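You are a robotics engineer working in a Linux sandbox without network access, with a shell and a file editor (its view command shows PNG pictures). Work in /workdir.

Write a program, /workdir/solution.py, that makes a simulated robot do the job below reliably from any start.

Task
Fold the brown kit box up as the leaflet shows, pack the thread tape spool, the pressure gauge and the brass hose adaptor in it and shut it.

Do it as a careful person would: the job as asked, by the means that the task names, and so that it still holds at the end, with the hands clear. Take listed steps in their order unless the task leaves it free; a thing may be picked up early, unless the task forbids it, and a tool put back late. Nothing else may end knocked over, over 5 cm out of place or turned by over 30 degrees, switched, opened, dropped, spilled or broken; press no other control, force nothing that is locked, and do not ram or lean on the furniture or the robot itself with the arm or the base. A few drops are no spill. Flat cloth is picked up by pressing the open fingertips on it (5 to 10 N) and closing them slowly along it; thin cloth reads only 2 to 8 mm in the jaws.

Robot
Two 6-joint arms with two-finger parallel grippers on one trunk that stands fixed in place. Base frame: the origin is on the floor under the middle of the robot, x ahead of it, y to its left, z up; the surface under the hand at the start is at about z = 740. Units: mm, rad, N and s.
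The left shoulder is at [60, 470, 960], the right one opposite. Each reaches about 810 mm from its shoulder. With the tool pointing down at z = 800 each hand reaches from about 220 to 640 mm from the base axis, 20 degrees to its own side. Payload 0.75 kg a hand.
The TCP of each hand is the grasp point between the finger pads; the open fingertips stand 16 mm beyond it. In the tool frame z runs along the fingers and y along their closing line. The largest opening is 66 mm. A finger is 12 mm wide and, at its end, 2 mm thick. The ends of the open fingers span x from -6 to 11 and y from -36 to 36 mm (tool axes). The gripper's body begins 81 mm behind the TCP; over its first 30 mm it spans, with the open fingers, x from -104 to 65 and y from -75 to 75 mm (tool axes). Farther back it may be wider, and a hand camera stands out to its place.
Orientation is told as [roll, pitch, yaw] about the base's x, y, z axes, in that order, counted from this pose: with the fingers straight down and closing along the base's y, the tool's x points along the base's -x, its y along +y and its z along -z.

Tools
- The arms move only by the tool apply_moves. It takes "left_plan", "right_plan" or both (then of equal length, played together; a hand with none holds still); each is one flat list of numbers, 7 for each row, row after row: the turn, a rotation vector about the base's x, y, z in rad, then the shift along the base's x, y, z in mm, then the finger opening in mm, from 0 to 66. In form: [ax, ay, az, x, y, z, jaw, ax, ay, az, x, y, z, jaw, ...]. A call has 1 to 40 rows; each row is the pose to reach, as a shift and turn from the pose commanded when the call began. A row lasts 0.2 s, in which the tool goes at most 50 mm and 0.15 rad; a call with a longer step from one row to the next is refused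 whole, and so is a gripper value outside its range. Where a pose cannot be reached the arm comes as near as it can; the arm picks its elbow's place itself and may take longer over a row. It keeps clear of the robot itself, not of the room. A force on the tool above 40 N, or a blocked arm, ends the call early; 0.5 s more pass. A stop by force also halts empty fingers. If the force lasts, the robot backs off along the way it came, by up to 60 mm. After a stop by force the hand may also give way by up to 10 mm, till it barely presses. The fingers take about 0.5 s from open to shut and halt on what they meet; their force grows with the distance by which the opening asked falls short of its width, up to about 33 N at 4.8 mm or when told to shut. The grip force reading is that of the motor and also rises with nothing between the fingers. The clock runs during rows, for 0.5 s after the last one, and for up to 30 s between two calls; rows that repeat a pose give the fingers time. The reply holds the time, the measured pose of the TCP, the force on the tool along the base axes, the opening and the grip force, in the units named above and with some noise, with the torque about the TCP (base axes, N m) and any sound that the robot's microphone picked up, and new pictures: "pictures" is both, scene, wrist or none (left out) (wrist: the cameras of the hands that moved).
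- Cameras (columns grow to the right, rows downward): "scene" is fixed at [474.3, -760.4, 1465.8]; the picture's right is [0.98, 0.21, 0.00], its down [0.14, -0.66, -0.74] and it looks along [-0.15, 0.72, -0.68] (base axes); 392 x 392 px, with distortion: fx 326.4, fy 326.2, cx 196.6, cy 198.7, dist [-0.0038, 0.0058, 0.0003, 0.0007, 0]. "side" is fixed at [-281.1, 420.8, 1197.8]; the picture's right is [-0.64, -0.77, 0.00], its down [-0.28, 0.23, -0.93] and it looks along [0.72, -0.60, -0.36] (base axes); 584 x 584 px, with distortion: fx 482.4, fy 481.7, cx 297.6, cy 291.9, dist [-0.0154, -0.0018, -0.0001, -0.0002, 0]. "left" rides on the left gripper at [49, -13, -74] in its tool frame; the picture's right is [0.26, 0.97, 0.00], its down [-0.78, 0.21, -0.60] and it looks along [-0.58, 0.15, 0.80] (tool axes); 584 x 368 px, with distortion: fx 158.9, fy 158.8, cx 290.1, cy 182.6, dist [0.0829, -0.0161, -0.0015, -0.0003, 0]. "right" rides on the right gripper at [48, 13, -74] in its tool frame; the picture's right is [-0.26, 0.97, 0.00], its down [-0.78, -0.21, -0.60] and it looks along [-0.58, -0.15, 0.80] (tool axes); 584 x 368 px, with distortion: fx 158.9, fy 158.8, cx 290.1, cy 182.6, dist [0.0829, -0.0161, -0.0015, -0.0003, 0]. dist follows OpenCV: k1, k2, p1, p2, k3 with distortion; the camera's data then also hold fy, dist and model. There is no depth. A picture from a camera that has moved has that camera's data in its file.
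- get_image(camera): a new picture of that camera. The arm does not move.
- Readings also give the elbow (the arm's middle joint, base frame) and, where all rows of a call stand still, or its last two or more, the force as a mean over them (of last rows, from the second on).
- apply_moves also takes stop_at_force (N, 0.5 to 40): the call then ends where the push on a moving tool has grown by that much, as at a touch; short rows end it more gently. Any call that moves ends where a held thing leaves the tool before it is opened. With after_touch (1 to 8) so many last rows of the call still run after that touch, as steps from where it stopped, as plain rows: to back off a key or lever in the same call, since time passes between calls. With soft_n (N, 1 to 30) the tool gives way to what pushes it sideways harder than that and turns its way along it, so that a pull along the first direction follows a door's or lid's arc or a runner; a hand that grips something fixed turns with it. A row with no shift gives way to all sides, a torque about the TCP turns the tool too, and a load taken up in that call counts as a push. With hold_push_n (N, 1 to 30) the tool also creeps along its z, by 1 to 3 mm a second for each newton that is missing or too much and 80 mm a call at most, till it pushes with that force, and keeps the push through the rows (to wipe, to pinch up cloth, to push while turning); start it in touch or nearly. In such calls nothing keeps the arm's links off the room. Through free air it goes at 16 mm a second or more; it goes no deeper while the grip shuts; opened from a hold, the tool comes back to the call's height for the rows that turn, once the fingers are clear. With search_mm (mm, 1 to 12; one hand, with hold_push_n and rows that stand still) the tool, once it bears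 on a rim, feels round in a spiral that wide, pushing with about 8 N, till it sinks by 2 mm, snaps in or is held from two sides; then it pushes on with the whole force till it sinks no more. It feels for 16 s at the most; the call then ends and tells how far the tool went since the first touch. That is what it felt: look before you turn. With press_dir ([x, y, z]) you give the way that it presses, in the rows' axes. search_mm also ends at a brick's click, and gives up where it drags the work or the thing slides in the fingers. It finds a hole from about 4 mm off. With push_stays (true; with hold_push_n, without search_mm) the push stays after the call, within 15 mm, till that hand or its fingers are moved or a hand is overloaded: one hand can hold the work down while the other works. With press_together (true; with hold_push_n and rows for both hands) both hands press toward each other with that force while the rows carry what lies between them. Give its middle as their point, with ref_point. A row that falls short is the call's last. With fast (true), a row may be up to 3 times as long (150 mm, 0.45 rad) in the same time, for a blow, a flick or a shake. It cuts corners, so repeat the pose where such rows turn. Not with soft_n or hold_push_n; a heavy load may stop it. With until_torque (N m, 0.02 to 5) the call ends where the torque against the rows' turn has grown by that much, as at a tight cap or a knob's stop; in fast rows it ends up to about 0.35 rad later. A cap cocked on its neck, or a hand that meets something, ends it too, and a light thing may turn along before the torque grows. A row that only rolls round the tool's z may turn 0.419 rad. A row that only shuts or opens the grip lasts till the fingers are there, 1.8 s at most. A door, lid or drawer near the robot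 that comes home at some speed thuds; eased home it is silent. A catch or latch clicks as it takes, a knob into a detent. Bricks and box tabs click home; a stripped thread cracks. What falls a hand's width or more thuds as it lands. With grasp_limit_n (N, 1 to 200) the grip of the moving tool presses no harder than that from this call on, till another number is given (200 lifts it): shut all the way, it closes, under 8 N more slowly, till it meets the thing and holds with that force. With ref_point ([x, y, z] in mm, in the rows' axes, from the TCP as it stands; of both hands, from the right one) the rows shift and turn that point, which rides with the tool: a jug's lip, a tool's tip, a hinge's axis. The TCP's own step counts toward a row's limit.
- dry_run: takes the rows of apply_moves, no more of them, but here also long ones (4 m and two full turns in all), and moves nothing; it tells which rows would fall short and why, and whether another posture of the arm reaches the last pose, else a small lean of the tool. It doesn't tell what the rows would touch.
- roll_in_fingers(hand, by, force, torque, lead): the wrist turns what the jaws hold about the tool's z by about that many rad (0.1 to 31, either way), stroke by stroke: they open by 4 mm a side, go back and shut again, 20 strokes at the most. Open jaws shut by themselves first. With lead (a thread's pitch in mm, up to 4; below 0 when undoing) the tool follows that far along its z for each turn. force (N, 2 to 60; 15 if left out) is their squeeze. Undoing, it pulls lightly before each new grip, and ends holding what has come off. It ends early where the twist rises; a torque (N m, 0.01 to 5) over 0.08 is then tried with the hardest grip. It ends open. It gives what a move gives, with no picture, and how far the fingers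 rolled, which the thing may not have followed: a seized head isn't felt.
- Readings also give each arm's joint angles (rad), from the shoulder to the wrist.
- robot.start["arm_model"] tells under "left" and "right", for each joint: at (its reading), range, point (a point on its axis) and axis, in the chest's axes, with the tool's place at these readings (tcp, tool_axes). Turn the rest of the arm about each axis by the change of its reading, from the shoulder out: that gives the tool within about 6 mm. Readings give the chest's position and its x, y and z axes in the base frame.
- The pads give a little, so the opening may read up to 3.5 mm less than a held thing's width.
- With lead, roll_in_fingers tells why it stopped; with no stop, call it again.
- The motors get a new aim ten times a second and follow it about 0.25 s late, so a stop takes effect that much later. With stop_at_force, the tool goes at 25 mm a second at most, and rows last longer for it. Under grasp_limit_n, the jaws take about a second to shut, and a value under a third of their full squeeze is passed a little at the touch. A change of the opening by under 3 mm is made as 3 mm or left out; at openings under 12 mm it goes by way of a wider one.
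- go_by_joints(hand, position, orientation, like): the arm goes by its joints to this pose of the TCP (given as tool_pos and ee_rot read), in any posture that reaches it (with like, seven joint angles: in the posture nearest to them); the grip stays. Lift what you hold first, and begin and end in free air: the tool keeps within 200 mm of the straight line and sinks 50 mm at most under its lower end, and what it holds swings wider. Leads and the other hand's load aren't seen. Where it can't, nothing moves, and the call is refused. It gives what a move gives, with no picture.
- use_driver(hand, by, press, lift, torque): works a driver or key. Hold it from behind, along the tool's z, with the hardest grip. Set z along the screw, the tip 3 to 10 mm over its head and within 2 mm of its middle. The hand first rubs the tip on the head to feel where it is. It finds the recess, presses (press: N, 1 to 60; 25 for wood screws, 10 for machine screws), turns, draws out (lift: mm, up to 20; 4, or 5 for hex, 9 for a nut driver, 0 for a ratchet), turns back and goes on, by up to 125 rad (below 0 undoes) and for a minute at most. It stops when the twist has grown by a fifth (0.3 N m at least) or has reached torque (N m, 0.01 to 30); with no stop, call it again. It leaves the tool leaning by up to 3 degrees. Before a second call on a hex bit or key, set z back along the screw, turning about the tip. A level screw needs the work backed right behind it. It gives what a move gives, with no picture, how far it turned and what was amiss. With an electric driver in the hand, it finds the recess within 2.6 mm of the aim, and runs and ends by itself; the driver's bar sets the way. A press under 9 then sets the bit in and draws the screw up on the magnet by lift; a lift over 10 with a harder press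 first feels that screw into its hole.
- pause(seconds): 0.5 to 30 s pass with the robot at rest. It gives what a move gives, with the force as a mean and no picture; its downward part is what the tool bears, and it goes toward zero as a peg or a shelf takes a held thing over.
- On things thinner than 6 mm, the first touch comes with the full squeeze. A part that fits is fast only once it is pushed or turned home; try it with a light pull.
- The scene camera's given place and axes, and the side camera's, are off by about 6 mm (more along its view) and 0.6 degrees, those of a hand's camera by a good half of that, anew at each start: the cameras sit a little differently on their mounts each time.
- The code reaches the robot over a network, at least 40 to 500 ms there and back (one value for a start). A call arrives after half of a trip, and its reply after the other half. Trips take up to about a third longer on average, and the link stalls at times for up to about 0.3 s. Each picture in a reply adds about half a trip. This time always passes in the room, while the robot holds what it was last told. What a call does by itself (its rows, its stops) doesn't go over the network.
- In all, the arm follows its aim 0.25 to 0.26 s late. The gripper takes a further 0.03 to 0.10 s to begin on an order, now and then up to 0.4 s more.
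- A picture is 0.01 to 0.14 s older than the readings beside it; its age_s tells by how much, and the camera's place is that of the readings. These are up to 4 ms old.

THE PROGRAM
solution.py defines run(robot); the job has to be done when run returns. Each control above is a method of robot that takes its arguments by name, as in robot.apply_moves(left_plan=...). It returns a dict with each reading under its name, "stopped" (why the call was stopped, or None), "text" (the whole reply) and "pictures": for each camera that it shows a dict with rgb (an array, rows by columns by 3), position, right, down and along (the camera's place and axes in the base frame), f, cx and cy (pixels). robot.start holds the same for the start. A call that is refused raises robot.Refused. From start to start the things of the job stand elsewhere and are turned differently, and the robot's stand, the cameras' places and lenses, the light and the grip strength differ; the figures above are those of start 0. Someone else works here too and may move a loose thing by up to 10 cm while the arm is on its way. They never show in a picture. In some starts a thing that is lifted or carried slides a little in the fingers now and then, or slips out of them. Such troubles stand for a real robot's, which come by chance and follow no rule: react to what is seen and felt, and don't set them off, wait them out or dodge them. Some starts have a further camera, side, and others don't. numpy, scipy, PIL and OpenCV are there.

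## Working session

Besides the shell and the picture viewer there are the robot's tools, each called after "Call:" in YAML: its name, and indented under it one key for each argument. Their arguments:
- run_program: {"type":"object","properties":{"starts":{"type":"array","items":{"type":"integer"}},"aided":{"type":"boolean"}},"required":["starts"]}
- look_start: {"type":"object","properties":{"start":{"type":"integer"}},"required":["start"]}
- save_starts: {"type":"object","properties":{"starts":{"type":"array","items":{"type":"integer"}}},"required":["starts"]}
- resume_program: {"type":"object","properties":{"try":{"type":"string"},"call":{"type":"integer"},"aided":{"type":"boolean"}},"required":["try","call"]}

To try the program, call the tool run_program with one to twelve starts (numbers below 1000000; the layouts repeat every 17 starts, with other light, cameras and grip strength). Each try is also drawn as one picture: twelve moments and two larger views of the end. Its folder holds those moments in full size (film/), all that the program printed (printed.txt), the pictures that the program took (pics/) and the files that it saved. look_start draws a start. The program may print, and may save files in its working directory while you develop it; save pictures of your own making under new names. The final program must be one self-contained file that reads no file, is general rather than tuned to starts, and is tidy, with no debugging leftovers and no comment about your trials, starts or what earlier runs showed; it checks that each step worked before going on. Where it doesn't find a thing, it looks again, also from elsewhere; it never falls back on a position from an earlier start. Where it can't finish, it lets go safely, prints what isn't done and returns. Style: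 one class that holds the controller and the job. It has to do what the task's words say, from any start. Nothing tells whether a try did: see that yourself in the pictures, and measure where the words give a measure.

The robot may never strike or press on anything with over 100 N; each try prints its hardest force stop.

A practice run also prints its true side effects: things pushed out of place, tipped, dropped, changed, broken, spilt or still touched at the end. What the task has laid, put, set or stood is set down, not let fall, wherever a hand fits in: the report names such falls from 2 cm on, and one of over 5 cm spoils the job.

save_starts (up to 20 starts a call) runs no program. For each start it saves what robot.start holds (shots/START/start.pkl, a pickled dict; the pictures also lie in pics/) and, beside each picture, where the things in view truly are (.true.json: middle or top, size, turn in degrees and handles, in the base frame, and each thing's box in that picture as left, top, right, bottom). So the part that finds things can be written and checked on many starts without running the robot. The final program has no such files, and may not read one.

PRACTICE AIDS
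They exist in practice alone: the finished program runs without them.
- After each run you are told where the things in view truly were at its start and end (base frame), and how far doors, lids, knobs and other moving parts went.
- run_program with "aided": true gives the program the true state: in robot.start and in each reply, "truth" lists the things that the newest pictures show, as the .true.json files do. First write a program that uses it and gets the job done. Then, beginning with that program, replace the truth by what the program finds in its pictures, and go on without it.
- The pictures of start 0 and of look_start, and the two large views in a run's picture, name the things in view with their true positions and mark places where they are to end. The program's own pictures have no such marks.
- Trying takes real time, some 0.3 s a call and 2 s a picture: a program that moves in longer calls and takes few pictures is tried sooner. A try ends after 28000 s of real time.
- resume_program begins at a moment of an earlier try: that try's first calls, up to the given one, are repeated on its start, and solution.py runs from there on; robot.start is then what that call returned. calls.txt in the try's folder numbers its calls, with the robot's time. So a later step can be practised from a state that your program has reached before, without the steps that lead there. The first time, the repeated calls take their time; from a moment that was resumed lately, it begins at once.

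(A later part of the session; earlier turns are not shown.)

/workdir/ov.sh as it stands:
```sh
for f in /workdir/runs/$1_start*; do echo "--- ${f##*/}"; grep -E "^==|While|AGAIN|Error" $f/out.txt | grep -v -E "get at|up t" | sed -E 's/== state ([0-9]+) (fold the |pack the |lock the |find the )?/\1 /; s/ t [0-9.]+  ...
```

Call:
run_program:
  starts: [1,4,5,7,8,10,11,15]
  aided: true

```text
start 1: the program ran to its end; ended at 1026 s after 411 calls; force stops 0; side effects: none; picture: runs/059_start1/film.png
truly, at the start (base frame, mm): brown kit box middle [472.0, -32.0, 741.0], turned 15.0 degrees; thread tape spool middle [560.0, -259.0, 749.0], turned 38.0 degrees; brown kit box inside top [471.0, -30.0, 743.0], turned 15.0 degrees; pressure gauge middle [325.0, -250.0, 750.0], turned 152.0 degrees; brass hose adaptor middle [379.0, -329.0, 751.0], turned -64.0 degrees; brown kit box left front ear middle [392.0, -149.0, 741.0], turned to -0.0 degrees (shut 90.0, open 0.0); brown kit box inner wall middle [510.0, -177.0, 741.0], turned to -0.0 degrees (shut 90.0, open 0.0); brown kit box wall top middle [502.0, -149.0, 741.0], turned to -0.0 degrees (shut 90.0, open 0.0); brown kit box left back ear middle [345.0, 30.0, 741.0], turned to 0.0 degrees (shut 90.0, open 0.0); brown kit box front wall middle [495.0, -121.0, 741.0], turned to -0.0 degrees (shut 90.0, open 0.0); brown kit box left side middle [368.0, -59.0, 741.0], turned to -0.0 degrees (shut 90.0, open 0.0); brown kit box left lid wing middle [333.0, 120.0, 741.0], turned to 0.0 degrees (shut 90.0, open 0.0); brown kit box back wall middle [448.0, 57.0, 741.0], turned to -0.0 degrees (shut 90.0, open 0.0); brown kit box lid middle [426.0, 141.0, 741.0], turned to -0.0 degrees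 (shut 90.0, open 0.0); brown kit box right front ear middle [599.0, -94.0, 741.0], turned to -0.0 degrees (shut 90.0, open 0.0); brown kit box lid flap middle [405.0, 221.0, 741.0], turned to 0.0 degrees (shut 90.0, open 0.0)
truly, at the end (base frame, mm): brown kit box middle [404.0, -42.0, 741.0], turned -17.0 degrees; pressure gauge middle [427.0, -61.0, 753.0], turned -111.0 degrees; brown kit box wall top middle [385.0, -103.0, 793.0], turned to 81.7 degrees (shut 90.0, open 0.0); brown kit box front wall middle [384.0, -106.0, 767.0], turned to 89.5 degrees (shut 90.0, open 0.0); brown kit box right front ear middle [435.0, -119.0, 767.0], turned to 89.6 degrees (shut 90.0, open 0.0); brown kit box inner wall middle [386.0, -99.0, 768.0], turned to 97.4 degrees (shut 90.0, open 0.0); brown kit box lid flap middle [387.0, -95.0, 765.0], turned to 84.4 degrees (shut 90.0, open 0.0); brown kit box lid middle [406.0, -36.0, 789.0], turned to 95.3 degrees (shut 90.0, open 0.0); brown kit box right side middle [482.0, -67.0, 767.0], turned to 90.2 degrees (shut 90.0, open 0.0); brown kit box right lid wing middle [476.0, -60.0, 770.0], turned to 99.3 degrees (shut 90.0, open 0.0); brown kit box left side middle [326.0, -18.0, 767.0], turned to 90.5 degrees (shut 90.0, open 0.0); brown kit box left lid wing middle [334.0, -15.0, 770.0], turned to 95.4 degrees (shut 90.0, open 0.0); brown kit box back wall middle [424.0, 22.0, 767.0], turned to 87.7 degrees (shut 90.0, open 0.0); brown kit box right back ear middle [473.0, 2.0, 767.0], turned to 89.5 degrees (shut 90.0, open 0.0)
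truly, parts that move: brown kit box left front ear turns from 90 (shut) to 0 (open) degrees: -0 at the start, -65.4 to 147.7 on the way, 90 at the end; brown kit box inner wall turns from 90 (shut) to 0 (open) degrees: -0 at the start, -1.6 to 109.5 on the way, 97.4 at the end; brown kit box wall top turns from 90 (shut) to 0 (open) degrees: -0 at the start, -0.1 to 97.7 on the way, 81.7 at the end; brown kit box left back ear turns from 90 (shut) to 0 (open) degrees: 0 at the start, -65.3 to 148.5 on the way, 90 at the end; brown kit box front wall turns from 90 (shut) to 0 (open) degrees: -0 at the start, -4 to 90.5 on the way, 89.5 at the end; brown kit box left side turns from 90 (shut) to 0 (open) degrees: -0 at the start, -0 to 156.8 on the way, 90.5 at the end; brown kit box left lid wing turns from 90 (shut) to 0 (open) degrees: 0 at the start, 0 to 161.1 on the way, 95.4 at the end; brown kit box back wall turns from 90 (shut) to 0 (open) degrees: -0 at the start, -4.3 to 90.5 on the way, 87.7 at the end

start 4: the program ran to its end; ended at 1382 s after 541 calls; force stops 0; side effects: fk adaptor on the floor; picture: runs/059_start4/film.png
truly, at the start (base frame, mm): brown kit box middle [445.0, 195.0, 741.0], turned 25.0 degrees; thread tape spool middle [495.0, -53.0, 749.0], turned -102.0 degrees; brown kit box inside top [444.0, 196.0, 743.0], turned 25.0 degrees; pressure gauge middle [605.0, -101.0, 750.0], turned 75.0 degrees; brass hose adaptor middle [407.0, -2.0, 751.0], turned -58.0 degrees; brown kit box right back ear middle [503.0, 323.0, 741.0], turned to 0.0 degrees (shut 90.0, open 0.0); leaflet middle [611.0, 444.0, 873.0], turned -46.0 degrees; brown kit box back wall middle [406.0, 278.0, 741.0], turned to -0.0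 degrees (shut 90.0, open 0.0); brown kit box right lid wing middle [455.0, 400.0, 741.0], turned to 0.0 degrees (shut 90.0, open 0.0); brown kit box right side middle [542.0, 240.0, 741.0], turned to -0.0 degrees (shut 90.0, open 0.0); brown kit box lid middle [369.0, 357.0, 741.0], turned to -0.0 degrees (shut 90.0, open 0.0); brown kit box left back ear middle [309.0, 233.0, 741.0], turned to 0.0 degrees (shut 90.0, open 0.0); brown kit box lid flap middle [334.0, 432.0, 741.0], turned to 0.0 degrees (shut 90.0, open 0.0); brown kit box left lid wing middle [281.0, 319.0, 741.0], turned to 0.0 degrees (shut 90.0, open 0.0); brown kit box right front ear middle [581.0, 156.0, 741.0], turned to -0.0 degrees (shut 90.0, open 0.0); brown kit box front wall middle [484.0, 111.0, 741.0], turned to -0.0 degrees (shut 90.0, open 0.0)
truly, at the end (base frame, mm): brown kit box middle [273.0, -49.0, 83.0], turned -170.0 degrees; thread tape spool middle [369.0, 55.0, 749.0], turned -113.0 degrees; brown kit box inside top [272.0, -47.0, 82.0], turned -170.0 degrees; pressure gauge middle [435.0, -49.0, 750.0], turned 84.0 degrees; leaflet middle [611.0, 444.0, 873.0], turned -46.0 degrees
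truly, parts that move: brown kit box right back ear turns from 90 (shut) to 0 (open) degrees: 0 at the start, -72.7 to 147.4 on the way, 86.4 at the end; brown kit box back wall turns from 90 (shut) to 0 (open) degrees: -0 at the start, -0.6 to 49.3 on the way, 14.4 at the end; brown kit box right lid wing turns from 90 (shut) to 0 (open) degrees: 0 at the start, 0 to 162.8 on the way, 96 at the end; brown kit box right side turns from 90 (shut) to 0 (open) degrees: -0 at the start, -0 to 159.1 on the way, 89.7 at the end; brown kit box lid turns from 90 (shut) to 0 (open) degrees: -0 at the start, -2.1 to 10.6 on the way, -2.1 at the end; brown kit box left back ear turns from 90 (shut) to 0 (open) degrees: 0 at the start, -74.1 to 147.9 on the way, 86.8 at the end; brown kit box lid flap turns from 90 (shut) to 0 (open) degrees: 0 at the start, 0 to 106.9 on the way, 50.6 at the end; brown kit box left lid wing turns from 90 (shut) to 0 (open) degrees: 0 at the start, 0 to 165.9 on the way, 99.1 at the end

start 5: the program ran to its end; ended at 1835 s after 657 calls; force stops 2, the hardest at 43 N; side effects: kit box roll is still touched; kit box lid is still touched; kit box flap is still touched; picture: runs/059_start5/film.png
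truly, at the start (base frame, mm): brown kit box middle [440.0, 10.0, 741.0], turned 168.0 degrees; thread tape spool middle [435.0, -365.0, 749.0], turned 98.0 degrees; brown kit box inside top [440.0, 9.0, 743.0], turned 168.0 degrees; pressure gauge middle [541.0, -220.0, 750.0], turned -115.0 degrees; brass hose adaptor middle [296.0, -342.0, 751.0], turned 134.0 degrees; brown kit box right side middle [335.0, 33.0, 741.0], turned to -0.0 degrees (shut 90.0, open 0.0); brown kit box right back ear middle [316.0, -57.0, 741.0], turned to 0.0 degrees (shut 90.0, open 0.0); brown kit box right front ear middle [355.0, 123.0, 741.0], turned to -0.0 degrees (shut 90.0, open 0.0); brown kit box lid flap middle [384.0, -245.0, 741.0], turned to 0.0 degrees (shut 90.0, open 0.0); brown kit box back wall middle [420.0, -80.0, 741.0], turned to -0.0 degrees (shut 90.0, open 0.0); brown kit box right lid wing middle [308.0, -147.0, 741.0], turned to 0.0 degrees (shut 90.0, open 0.0); brown kit box front wall middle [460.0, 100.0, 741.0], turned to -0.0 degrees (shut 90.0, open 0.0); brown kit box wall top middle [466.0, 129.0, 741.0], turned to -0.0 degrees (shut 90.0, open 0.0); brown kit box lid middle [402.0, -165.0, 741.0], turned to -0.0 degrees (shut 90.0, open 0.0); brown kit box inner wall middle [472.0, 157.0, 741.0], turned to -0.0 degrees (shut 90.0, open 0.0); brown kit box left lid wing middle [495.0, -188.0, 741.0], turned to -0.0 degrees (shut 90.0, open 0.0)
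truly, at the end (base frame, mm): brown kit box middle [370.0, 136.0, 741.0], turned -152.0 degrees; thread tape spool middle [400.0, 95.0, 769.0], turned -172.0 degrees; brown kit box inside top [371.0, 134.0, 743.0], turned -152.0 degrees; pressure gauge middle [328.0, 127.0, 753.0], turned 116.0 degrees; brass hose adaptor middle [358.0, 92.0, 754.0], turned -149.0 degrees; brown kit box wall top middle [341.0, 192.0, 793.0], turned to 82.5 degrees (shut 90.0, open 0.0); brown kit box lid middle [376.0, 124.0, 819.0], turned to 68.0 degrees (shut 90.0, open 0.0); brown kit box front wall middle [339.0, 195.0, 767.0], turned to 89.5 degrees (shut 90.0, open 0.0); brown kit box lid flap middle [343.0, 187.0, 831.0], turned to 66.9 degrees (shut 90.0, open 0.0); brown kit box inner wall middle [342.0, 189.0, 768.0], turned to 96.6 degrees (shut 90.0, open 0.0); brown kit box back wall middle [401.0, 75.0, 767.0], turned to 86.9 degrees (shut 90.0, open 0.0); brown kit box right back ear middle [353.0, 55.0, 766.0], turned to 89.5 degrees (shut 90.0, open 0.0); brown kit box right lid wing middle [305.0, 99.0, 803.0], turned to 97.2 degrees (shut 90.0, open 0.0); brown kit box left back ear middle [443.0, 112.0, 766.0], turned to 108.3 degrees (shut 90.0, open 0.0); brown kit box left lid wing middle [439.0, 169.0, 803.0], turned to 90.0 degrees (shut 90.0, open 0.0); brown kit box right side middle [298.0, 98.0, 767.0], turned to 91.3 degrees (shut 90.0, open 0.0)
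truly, parts that move: brown kit box right side turns from 90 (shut) to 0 (open) degrees: -0 at the start, -0 to 158.5 on the way, 91.3 at the end; brown kit box right back ear turns from 90 (shut) to 0 (open) degrees: 0 at the start, -70.9 to 148.7 on the way, 89.5 at the end; brown kit box right front ear turns from 90 (shut) to 0 (open) degrees: -0 at the start, -71 to 148 on the way, 89.8 at the end; brown kit box lid flap turns from 90 (shut) to 0 (open) degrees: 0 at the start, 0 to 117.1 on the way, 66.9 at the end; brown kit box back wall turns from 90 (shut) to 0 (open) degrees: -0 at the start, -3.2 to 90.5 on the way, 86.9 at the end; brown kit box right lid wing turns from 90 (shut) to 0 (open) degrees: 0 at the start, 0 to 163.2 on the way, 97.2 at the end; brown kit box front wall turns from 90 (shut) to 0 (open) degrees: -0 at the start, -4.3 to 90.5 on the way, 89.5 at the end; brown kit box wall top turns from 90 (shut) to 0 (open) degrees: -0 at the start, -0.1 to 98.4 on the way, 82.5 at the end

start 7: the program ran to its end; ended at 1836 s after 719 calls; force stops 0; side effects: none; picture: runs/059_start7/film.png
truly, at the start (base frame, mm): brown kit box middle [473.0, 56.0, 741.0], turned 154.0 degrees; thread tape spool middle [403.0, -351.0, 749.0], turned -36.0 degrees; brown kit box inside top [472.0, 54.0, 743.0], turned 154.0 degrees; pressure gauge middle [422.0, -438.0, 750.0], turned -57.0 degrees; brass hose adaptor middle [276.0, -251.0, 751.0], turned 147.0 degrees; brown kit box right back ear middle [337.0, 20.0, 741.0], turned to 0.0 degrees (shut 90.0, open 0.0); brown kit box right side middle [377.0, 102.0, 741.0], turned to -0.0 degrees (shut 90.0, open 0.0); brown kit box back wall middle [433.0, -27.0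, 741.0], turned to -0.0 degrees (shut 90.0, open 0.0); brown kit box right lid wing middle [307.0, -66.0, 741.0], turned to 0.0 degrees (shut 90.0, open 0.0); brown kit box lid middle [395.0, -106.0, 741.0], turned to -0.0 degrees (shut 90.0, open 0.0); brown kit box right front ear middle [417.0, 186.0, 741.0], turned to -0.0 degrees (shut 90.0, open 0.0); brown kit box front wall middle [513.0, 139.0, 741.0], turned to -0.0 degrees (shut 90.0, open 0.0); brown kit box left back ear middle [529.0, -74.0, 741.0], turned to 0.0 degrees (shut 90.0, open 0.0); brown kit box wall top middle [526.0, 165.0, 741.0], turned to -0.0 degrees (shut 90.0, open 0.0); brown kit box lid flap middle [359.0, -180.0, 741.0], turned to 0.0 degrees (shut 90.0, open 0.0); brown kit box left side middle [569.0, 9.0, 741.0], turned to -0.0 degrees (shut 90.0, open 0.0)
truly, at the end (base frame, mm): brown kit box middle [446.0, -48.0, 741.0], turned 178.0 degrees; thread tape spool middle [475.0, 98.0, 749.0], turned -16.0 degrees; brown kit box inside top [446.0, -50.0, 743.0], turned 178.0 degrees; pressure gauge middle [418.0, -50.0, 753.0], turned 90.0 degrees; brass hose adaptor middle [401.0, -207.0, 754.0], turned -103.0 degrees; brown kit box wall top middle [448.0, 16.0, 793.0], turned to 81.7 degrees (shut 90.0, open 0.0); brown kit box right side middle [365.0, -45.0, 767.0], turned to 91.4 degrees (shut 90.0, open 0.0); brown kit box front wall middle [448.0, 19.0, 767.0], turned to 89.5 degrees (shut 90.0, open 0.0); brown kit box inner wall middle [448.0, 12.0, 768.0], turned to 97.4 degrees (shut 90.0, open 0.0); brown kit box right back ear middle [391.0, -111.0, 766.0], turned to 86.7 degrees (shut 90.0, open 0.0); brown kit box left side middle [526.0, -51.0, 767.0], turned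 to 91.4 degrees (shut 90.0, open 0.0); brown kit box right lid wing middle [360.0, -227.0, 760.0], turned to 84.3 degrees (shut 90.0, open 0.0); brown kit box back wall middle [442.0, -140.0, 742.0], turned to 0.1 degrees (shut 90.0, open 0.0); brown kit box left back ear middle [496.0, -115.0, 766.0], turned to 86.3 degrees (shut 90.0, open 0.0); brown kit box lid middle [439.0, -227.0, 742.0], turned to -0.1 degrees (shut 90.0, open 0.0); brown kit box lid flap middle [437.0, -300.0, 759.0], turned to 57.1 degrees (shut 90.0, open 0.0)
truly, parts that move: brown kit box right back ear turns from 90 (shut) to 0 (open) degrees: 0 at the start, -65.4 to 148.7 on the way, 86.7 at the end; brown kit box right side turns from 90 (shut) to 0 (open) degrees: -0 at the start, -0 to 156.8 on the way, 91.4 at the end; brown kit box back wall turns from 90 (shut) to 0 (open) degrees: -0 at the start, -5 to 49.7 on the way, 0.1 at the end; brown kit box right lid wing turns from 90 (shut) to 0 (open) degrees: 0 at the start, 0 to 163.5 on the way, 84.3 at the end; brown kit box lid turns from 90 (shut) to 0 (open) degrees: -0 at the start, -1.6 to 10.1 on the way, -0.1 at the end; brown kit box right front ear turns from 90 (shut) to 0 (open) degrees: -0 at the start, -65.5 to 149.6 on the way, 89.6 at the end; brown kit box front wall turns from 90 (shut) to 0 (open) degrees: -0 at the start, -0 to 90.5 on the way, 89.5 at the end; brown kit box left back ear turns from 90 (shut) to 0 (open) degrees: 0 at the start, -73.1 to 148 on the way, 86.3 at the end

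start 8: the program ran to its end; ended at 1575 s after 553 calls; force stops 0; side effects: none; picture: runs/059_start8/film.png
truly, at the start (base frame, mm): brown kit box middle [356.0, 42.0, 741.0], turned 26.0 degrees; thread tape spool middle [441.0, -362.0, 749.0], turned -32.0 degrees; brown kit box inside top [355.0, 44.0, 743.0], turned 26.0 degrees; pressure gauge middle [316.0, -227.0, 750.0], turned 33.0 degrees; brass hose adaptor middle [482.0, -215.0, 751.0], turned 161.0 degrees; brown kit box left back ear middle [219.0, 77.0, 741.0], turned to 0.0 degrees (shut 90.0, open 0.0); brown kit box back wall middle [315.0, 125.0, 741.0], turned to -0.0 degrees (shut 90.0, open 0.0); brown kit box left side middle [260.0, -5.0, 741.0], turned to -0.0 degrees (shut 90.0, open 0.0); brown kit box left lid wing middle [189.0, 163.0, 741.0], turned to 0.0 degrees (shut 90.0, open 0.0); brown kit box lid middle [277.0, 203.0, 741.0], turned to -0.0 degrees (shut 90.0, open 0.0); brown kit box inner wall middle [422.0, -92.0, 741.0], turned to -0.0 degrees (shut 90.0, open 0.0); brown kit box front wall middle [397.0, -41.0, 741.0], turned to -0.0 degrees (shut 90.0, open 0.0); brown kit box left front ear middle [301.0, -88.0, 741.0], turned to -0.0 degrees (shut 90.0, open 0.0); brown kit box right back ear middle [411.0, 172.0, 741.0], turned to 0.0 degrees (shut 90.0, open 0.0); brown kit box right side middle [452.0, 89.0, 741.0], turned to -0.0 degrees (shut 90.0, open 0.0); brown kit box wall top middle [409.0, -67.0, 741.0], turned to -0.0 degrees (shut 90.0, open 0.0)
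truly, at the end (base frame, mm): thread tape spool middle [319.0, 23.0, 752.0], turned -77.0 degrees; brown kit box left back ear middle [308.0, 91.0, 767.0], turned to 89.5 degrees (shut 90.0, open 0.0); brown kit box back wall middle [361.0, 91.0, 767.0], turned to 87.7 degrees (shut 90.0, open 0.0); brown kit box right back ear middle [414.0, 83.0, 767.0], turned to 89.5 degrees (shut 90.0, open 0.0); brown kit box wall top middle [351.0, -40.0, 793.0], turned to 81.4 degrees (shut 90.0, open 0.0); brown kit box front wall middle [351.0, -43.0, 767.0], turned to 89.5 degrees (shut 90.0, open 0.0); brown kit box lid middle [357.0, 31.0, 790.0], turned to 94.6 degrees (shut 90.0, open 0.0); brown kit box inner wall middle [352.0, -36.0, 768.0], turned to 97.7 degrees (shut 90.0, open 0.0); brown kit box left front ear middle [299.0, -36.0, 767.0], turned to 89.6 degrees (shut 90.0, open 0.0); brown kit box left lid wing middle [282.0, 34.0, 771.0], turned to 96.5 degrees (shut 90.0, open 0.0); brown kit box lid flap middle [352.0, -32.0, 766.0], turned to 85.1 degrees (shut 90.0, open 0.0); brown kit box left side middle [275.0, 30.0, 767.0], turned to 89.9 degrees (shut 90.0, open 0.0); brown kit box right lid wing middle [430.0, 23.0, 771.0], turned to 99.1 degrees (shut 90.0, open 0.0); brown kit box right side middle [437.0, 17.0, 767.0], turned to 90.0 degrees (shut 90.0, open 0.0)
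truly, parts that move: brown kit box left back ear turns from 90 (shut) to 0 (open) degrees: 0 at the start, -64.2 to 148.1 on the way, 89.5 at the end; brown kit box back wall turns from 90 (shut) to 0 (open) degrees: -0 at the start, -7 to 90.5 on the way, 87.7 at the end; brown kit box left side turns from 90 (shut) to 0 (open) degrees: -0 at the start, -0 to 156.4 on the way, 89.9 at the end; brown kit box left lid wing turns from 90 (shut) to 0 (open) degrees: 0 at the start, 0 to 162 on the way, 96.5 at the end; brown kit box lid turns from 90 (shut) to 0 (open) degrees: -0 at the start, -0.3 to 94.7 on the way, 94.6 at the end; brown kit box inner wall turns from 90 (shut) to 0 (open) degrees: -0 at the start, -0.1 to 108.4 on the way, 97.7 at the end; brown kit box front wall turns from 90 (shut) to 0 (open) degrees: -0 at the start, -4.5 to 90.5 on the way, 89.5 at the end; brown kit box left front ear turns from 90 (shut) to 0 (open) degrees: -0 at the start, -60.3 to 150.2 on the way, 89.6 at the end

start 10: the program ran to its end; ended at 909 s after 369 calls; force stops 0; side effects: kit box lid is still touched; kit box back is still touched; picture: runs/059_start10/film.png
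truly, at the start (base frame, mm): brown kit box middle [372.0, 196.0, 741.0], turned 26.0 degrees; thread tape spool middle [608.0, 70.0, 749.0], turned 41.0 degrees; brown kit box inside top [371.0, 198.0, 743.0], turned 26.0 degrees; pressure gauge middle [392.0, -10.0, 750.0], turned 151.0 degrees; brass hose adaptor middle [536.0, -27.0, 751.0], turned -169.0 degrees; brown kit box left front ear middle [316.0, 66.0, 741.0], turned to -0.0 degrees (shut 90.0, open 0.0); brown kit box inner wall middle [437.0, 61.0, 741.0], turned to -0.0 degrees (shut 90.0, open 0.0); brown kit box wall top middle [424.0, 87.0, 741.0], turned to -0.0 degrees (shut 90.0, open 0.0); brown kit box front wall middle [412.0, 113.0, 741.0], turned to -0.0 degrees (shut 90.0, open 0.0); leaflet middle [598.0, 411.0, 873.0], turned -58.0 degrees; brown kit box right back ear middle [429.0, 325.0, 741.0], turned to 0.0 degrees (shut 90.0, open 0.0); brown kit box left side middle [275.0, 150.0, 741.0], turned to -0.0 degrees (shut 90.0, open 0.0); brown kit box back wall middle [332.0, 279.0, 741.0], turned to -0.0 degrees (shut 90.0, open 0.0); brown kit box right lid wing middle [380.0, 402.0, 741.0], turned to 0.0 degrees (shut 90.0, open 0.0); brown kit box right side middle [469.0, 243.0, 741.0], turned to -0.0 degrees (shut 90.0, open 0.0); brown kit box lid middle [294.0, 358.0, 741.0], turned to -0.0 degrees (shut 90.0, open 0.0)
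truly, at the end (base frame, mm): brown kit box middle [448.0, -302.0, 1035.0], turned 80.0 degrees; thread tape spool middle [411.0, 644.0, 749.0], turned 104.0 degrees; brown kit box inside top [445.0, -301.0, 1035.0], turned 80.0 degrees; pressure gauge middle [693.0, -333.0, 750.0], turned 108.0 degrees; brass hose adaptor middle [608.0, -294.0, 751.0], turned 167.0 degrees; brown kit box lid middle [305.0, -358.0, 943.0], turned to -8.1 degrees (shut 90.0, open 0.0); brown kit box back wall middle [371.0, -327.0, 990.0], turned to -1.7 degrees (shut 90.0, open 0.0); brown kit box left lid wing middle [291.0, -430.0, 1004.0], turned to 0.3 degrees (shut 90.0, open 0.0); brown kit box left back ear middle [373.0, -344.0, 1052.0], turned to 85.6 degrees (shut 90.0, open 0.0); brown kit box lid flap middle [240.0, -383.0, 901.0], turned to 24.1 degrees (shut 90.0, open 0.0); brown kit box right lid wing middle [315.0, -287.0, 878.0], turned to 0.2 degrees (shut 90.0, open 0.0); brown kit box right back ear middle [386.0, -264.0, 984.0], turned to 85.1 degrees (shut 90.0, open 0.0); brown kit box left side middle [423.0, -346.0, 1103.0], turned to 91.5 degrees (shut 90.0, open 0.0); brown kit box right side middle [444.0, -225.0, 996.0], turned to 89.7 degrees (shut 90.0, open 0.0); brown kit box inner wall middle [483.0, -269.0, 1079.0], turned to 97.7 degrees (shut 90.0, open 0.0); brown kit box front wall middle [489.0, -268.0, 1082.0], turned to 89.5 degrees (shut 90.0, open 0.0)
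truly, parts that move: brown kit box left front ear turns from 90 (shut) to 0 (open) degrees: -0 at the start, -73 to 148.7 on the way, 89.6 at the end; brown kit box inner wall turns from 90 (shut) to 0 (open) degrees: -0 at the start, -0 to 108.5 on the way, 97.7 at the end; brown kit box wall top turns from 90 (shut) to 0 (open) degrees: -0 at the start, -0.2 to 98.3 on the way, 81.3 at the end; brown kit box front wall turns from 90 (shut) to 0 (open) degrees: -0 at the start, -5.3 to 90.5 on the way, 89.5 at the end; brown kit box right back ear turns from 90 (shut) to 0 (open) degrees: 0 at the start, -70.3 to 146.6 on the way, 85.1 at the end; brown kit box left side turns from 90 (shut) to 0 (open) degrees: -0 at the start, -0 to 159.2 on the way, 91.5 at the end; brown kit box back wall turns from 90 (shut) to 0 (open) degrees: -0 at the start, -4.1 to 2.2 on the way, -1.7 at the end; brown kit box right lid wing turns from 90 (shut) to 0 (open) degrees: 0 at the start, 0 to 0.2 on the way, 0.2 at the end

start 11: the program ran to its end; ended at 1320 s after 479 calls; force stops 0; side effects: fk adaptor is still touched; picture: runs/059_start11/film.png
truly, at the start (base frame, mm): brown kit box middle [394.0, 116.0, 741.0], turned 95.0 degrees; thread tape spool middle [644.0, 130.0, 749.0], turned -143.0 degrees; brown kit box inside top [392.0, 115.0, 743.0], turned 95.0 degrees; pressure gauge middle [606.0, -85.0, 750.0], turned -92.0 degrees; brass hose adaptor middle [435.0, -68.0, 751.0], turned -165.0 degrees; brown kit box right side middle [385.0, 222.0, 741.0], turned to -0.0 degrees (shut 90.0, open 0.0); brown kit box right back ear middle [294.0, 215.0, 741.0], turned to 0.0 degrees (shut 90.0, open 0.0); brown kit box back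 wall middle [302.0, 108.0, 741.0], turned to -0.0 degrees (shut 90.0, open 0.0); brown kit box right front ear middle [477.0, 230.0, 741.0], turned to -0.0 degrees (shut 90.0, open 0.0); brown kit box right lid wing middle [204.0, 197.0, 741.0], turned to 0.0 degrees (shut 90.0, open 0.0); brown kit box front wall middle [486.0, 123.0, 741.0], turned to -0.0 degrees (shut 90.0, open 0.0); brown kit box lid middle [215.0, 101.0, 741.0], turned to -0.0 degrees (shut 90.0, open 0.0); brown kit box wall top middle [514.0, 125.0, 741.0], turned to -0.0 degrees (shut 90.0, open 0.0); brown kit box left back ear middle [311.0, 2.0, 741.0], turned to 0.0 degrees (shut 90.0, open 0.0); brown kit box left side middle [402.0, 9.0, 741.0], turned to -0.0 degrees (shut 90.0, open 0.0); brown kit box inner wall middle [543.0, 127.0, 741.0], turned to -0.0 degrees (shut 90.0, open 0.0)
truly, at the end (base frame, mm): brown kit box middle [351.0, -25.0, 741.0], turned -25.0 degrees; thread tape spool middle [462.0, -196.0, 749.0], turned 170.0 degrees; brown kit box inside top [351.0, -23.0, 743.0], turned -25.0 degrees; pressure gauge middle [600.0, -312.0, 750.0], turned -112.0 degrees; brass hose adaptor middle [534.0, -216.0, 751.0], turned 140.0 degrees; brown kit box right side middle [424.0, -59.0, 767.0], turned to 91.5 degrees (shut 90.0, open 0.0); brown kit box left back ear middle [330.0, 56.0, 767.0], turned to 87.2 degrees (shut 90.0, open 0.0); brown kit box wall top middle [324.0, -82.0, 793.0], turned to 81.3 degrees (shut 90.0, open 0.0); brown kit box right back ear middle [425.0, 12.0, 766.0], turned to 86.8 degrees (shut 90.0, open 0.0); brown kit box left lid wing middle [355.0, 162.0, 795.0], turned to 94.8 degrees (shut 90.0, open 0.0); brown kit box front wall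 middle [322.0, -85.0, 767.0], turned to 89.5 degrees (shut 90.0, open 0.0); brown kit box inner wall middle [325.0, -79.0, 768.0], turned to 97.8 degrees (shut 90.0, open 0.0); brown kit box left side middle [277.0, 9.0, 767.0], turned to 91.0 degrees (shut 90.0, open 0.0); brown kit box right lid wing middle [491.0, 98.0, 795.0], turned to 94.6 degrees (shut 90.0, open 0.0); brown kit box back wall middle [389.0, 58.0, 749.0], turned to 18.1 degrees (shut 90.0, open 0.0); brown kit box lid middle [424.0, 133.0, 776.0], turned to -0.3 degrees (shut 90.0, open 0.0)
truly, parts that move: brown kit box right side turns from 90 (shut) to 0 (open) degrees: -0 at the start, -0 to 158.9 on the way, 91.5 at the end; brown kit box right back ear turns from 90 (shut) to 0 (open) degrees: 0 at the start, -72.1 to 146.9 on the way, 86.8 at the end; brown kit box back wall turns from 90 (shut) to 0 (open) degrees: -0 at the start, -4.6 to 49.7 on the way, 18.1 at the end; brown kit box right front ear turns from 90 (shut) to 0 (open) degrees: -0 at the start, -72.1 to 147.9 on the way, 89.6 at the end; brown kit box right lid wing turns from 90 (shut) to 0 (open) degrees: 0 at the start, 0 to 158.3 on the way, 94.6 at the end; brown kit box front wall turns from 90 (shut) to 0 (open) degrees: -0 at the start, -4.7 to 90.5 on the way, 89.5 at the end; brown kit box lid turns from 90 (shut) to 0 (open) degrees: -0 at the start, -0.3 to 10.4 on the way, -0.3 at the end; brown kit box wall top turns from 90 (shut) to 0 (open) degrees: -0 at the start, -0 to 98.2 on the way, 81.3 at the end

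start 15: the program ran to its end; ended at 1222 s after 524 calls; force stops 0; side effects: none; picture: runs/059_start15/film.png
truly, at the start (base frame, mm): brown kit box middle [427.0, -18.0, 741.0], turned 40.0 degrees; thread tape spool middle [587.0, -231.0, 749.0], turned -88.0 degrees; brown kit box inside top [426.0, -17.0, 743.0], turned 40.0 degrees; pressure gauge middle [256.0, -244.0, 750.0], turned 160.0 degrees; brass hose adaptor middle [465.0, -306.0, 751.0], turned 10.0 degrees; brown kit box back wall middle [368.0, 53.0, 741.0], turned to -0.0 degrees (shut 90.0, open 0.0); brown kit box left back ear middle [286.0, -16.0, 741.0], turned to 0.0 degrees (shut 90.0, open 0.0); brown kit box lid middle [313.0, 120.0, 741.0], turned to -0.0 degrees (shut 90.0, open 0.0); brown kit box left lid wing middle [237.0, 61.0, 741.0], turned to 0.0 degrees (shut 90.0, open 0.0); brown kit box left side middle [345.0, -86.0, 741.0], turned to -0.0 degrees (shut 90.0, open 0.0); brown kit box right back ear middle [451.0, 121.0, 741.0], turned to 0.0 degrees (shut 90.0, open 0.0); brown kit box right lid wing middle [385.0, 184.0, 741.0], turned to 0.0 degrees (shut 90.0, open 0.0); brown kit box right side middle [510.0, 51.0, 741.0], turned to -0.0 degrees (shut 90.0, open 0.0); brown kit box left front ear middle [404.0, -157.0, 741.0], turned to -0.0 degrees (shut 90.0, open 0.0); brown kit box lid flap middle [260.0, 183.0, 741.0], turned to 0.0 degrees (shut 90.0, open 0.0); brown kit box front wall middle [486.0, -89.0, 741.0], turned to -0.0 degrees (shut 90.0, open 0.0)
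truly, at the end (base frame, mm): brown kit box middle [261.0, 285.0, 741.0], turned -177.0 degrees; thread tape spool middle [304.0, 280.0, 752.0], turned 109.0 degrees; brown kit box inside top [261.0, 283.0, 743.0], turned -177.0 degrees; pressure gauge middle [298.0, -18.0, 750.0], turned 95.0 degrees; brass hose adaptor middle [371.0, -145.0, 751.0], turned 46.0 degrees; brown kit box wall top middle [258.0, 348.0, 793.0], turned to 81.6 degrees (shut 90.0, open 0.0); brown kit box right side middle [180.0, 281.0, 767.0], turned to 91.1 degrees (shut 90.0, open 0.0); brown kit box inner wall middle [258.0, 344.0, 768.0], turned to 97.5 degrees (shut 90.0, open 0.0); brown kit box front wall middle [257.0, 351.0, 767.0], turned to 89.5 degrees (shut 90.0, open 0.0); brown kit box right back ear middle [211.0, 217.0, 766.0], turned to 85.9 degrees (shut 90.0, open 0.0); brown kit box left side middle [342.0, 288.0, 767.0], turned to 90.4 degrees (shut 90.0, open 0.0); brown kit box left back ear middle [317.0, 221.0, 767.0], turned to 84.9 degrees (shut 90.0, open 0.0); brown kit box back wall middle [265.0, 193.0, 747.0], turned to 13.1 degrees (shut 90.0, open 0.0); brown kit box right lid wing middle [194.0, 105.0, 784.0], turned to 94.5 degrees (shut 90.0, open 0.0); brown kit box lid middle [269.0, 108.0, 765.0], turned to -2.0 degrees (shut 90.0, open 0.0); brown kit box left lid wing middle [344.0, 112.0, 784.0], turned to 96.2 degrees (shut 90.0, open 0.0)
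truly, parts that move: brown kit box back wall turns from 90 (shut) to 0 (open) degrees: -0 at the start, -4.9 to 47.1 on the way, 13.1 at the end; brown kit box left back ear turns from 90 (shut) to 0 (open) degrees: 0 at the start, -66.3 to 146.6 on the way, 84.9 at the end; brown kit box lid turns from 90 (shut) to 0 (open) degrees: -0 at the start, -2 to 11.3 on the way, -2 at the end; brown kit box left lid wing turns from 90 (shut) to 0 (open) degrees: 0 at the start, 0 to 161.1 on the way, 96.2 at the end; brown kit box left side turns from 90 (shut) to 0 (open) degrees: -0 at the start, -0 to 157.1 on the way, 90.4 at the end; brown kit box right back ear turns from 90 (shut) to 0 (open) degrees: 0 at the start, -69.2 to 147.6 on the way, 85.9 at the end; brown kit box right lid wing turns from 90 (shut) to 0 (open) degrees: 0 at the start, 0 to 158.7 on the way, 94.5 at the end; brown kit box right side turns from 90 (shut) to 0 (open) degrees: -0 at the start, -0 to 158 on the way, 91.1 at the end
```

```bash
cd /workdir && sh ov.sh 059 | cut -c1-220 | head -200
```

```text
--- 059_start1
17 things;37 side-;65 side+;80 fe+;97 be-;115 fe-;133 be+;[175] AGAIN;[196] AGAIN;223 front wall;248 flap;269 wing+;306 wing-;326 raise the lid;!!the adaptor is not in the jaws.;360 adaptor;371 spool;382 gauge;410 shut t

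--- 059_start10
17 things;!!the box has moved.;76 side+;[120] AGAIN;135 side-;151 be+;166 be-;184 fe-;204 fe+;[254] AGAIN;283 front wall;!!the box is not to be seen.;!!the box is not to be seen.;!!the box has moved.;!!the box is not to 

--- 059_start11
17 things;62 side+;98 side-;117 fe+;140 be+;155 be-;170 fe-;[210] AGAIN;[240] AGAIN;266 front wall;295 flap;316 wing+;359 wing-;378 raise the lid;!!the adaptor is not in the jaws.;!!the adaptor is not in the jaws.;!!the 

--- 059_start15
18 things;55 side-;82 side+;101 fe+;117 be+;131 be-;152 fe-;[187] AGAIN;[209] AGAIN;[237] AGAIN;259 front wall;294 flap;[318] AGAIN;339 wing-;377 wing+;397 raise the lid;426 adaptor;!!the box has moved.;455 spool;466 gau

--- 059_start4
17 things;78 side+;[113] AGAIN;128 side-;142 be+;157 be-;175 fe-;205 fe+;[247] AGAIN;[270] AGAIN;295 front wall;322 flap;350 wing-;370 wing+;392 raise the lid;409 adaptor;442 spool;!!the box is not to be seen.;!!a part o

--- 059_start5
17 things;37 side+;78 side-;93 fe-;113 be+;134 be-;159 fe+;!!row 10 (left hand): the arm was blocked (hand on something outside);[220] AGAIN;[245] AGAIN;[275] AGAIN;301 front wall;323 flap;349 wing-;!!the wing+ was not u

--- 059_start7
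17 things;37 side+;71 side-;86 fe-;106 fe+;120 be-;139 be+;[175] AGAIN;[197] AGAIN;[229] AGAIN;253 front wall;275 flap;313 wing-;353 wing+;372 raise the lid;388 adaptor;!!the box has moved.;!!the box has moved.;!!the box

--- 059_start8
17 things;46 side+;71 side-;85 be+;100 fe-;115 be-;134 fe+;[179] AGAIN;[201] AGAIN;225 front wall;251 flap;273 wing+;299 wing-;313 raise the lid;!!the adaptor is not in the jaws.;!!the adaptor is not in the jaws.;!!the a
```

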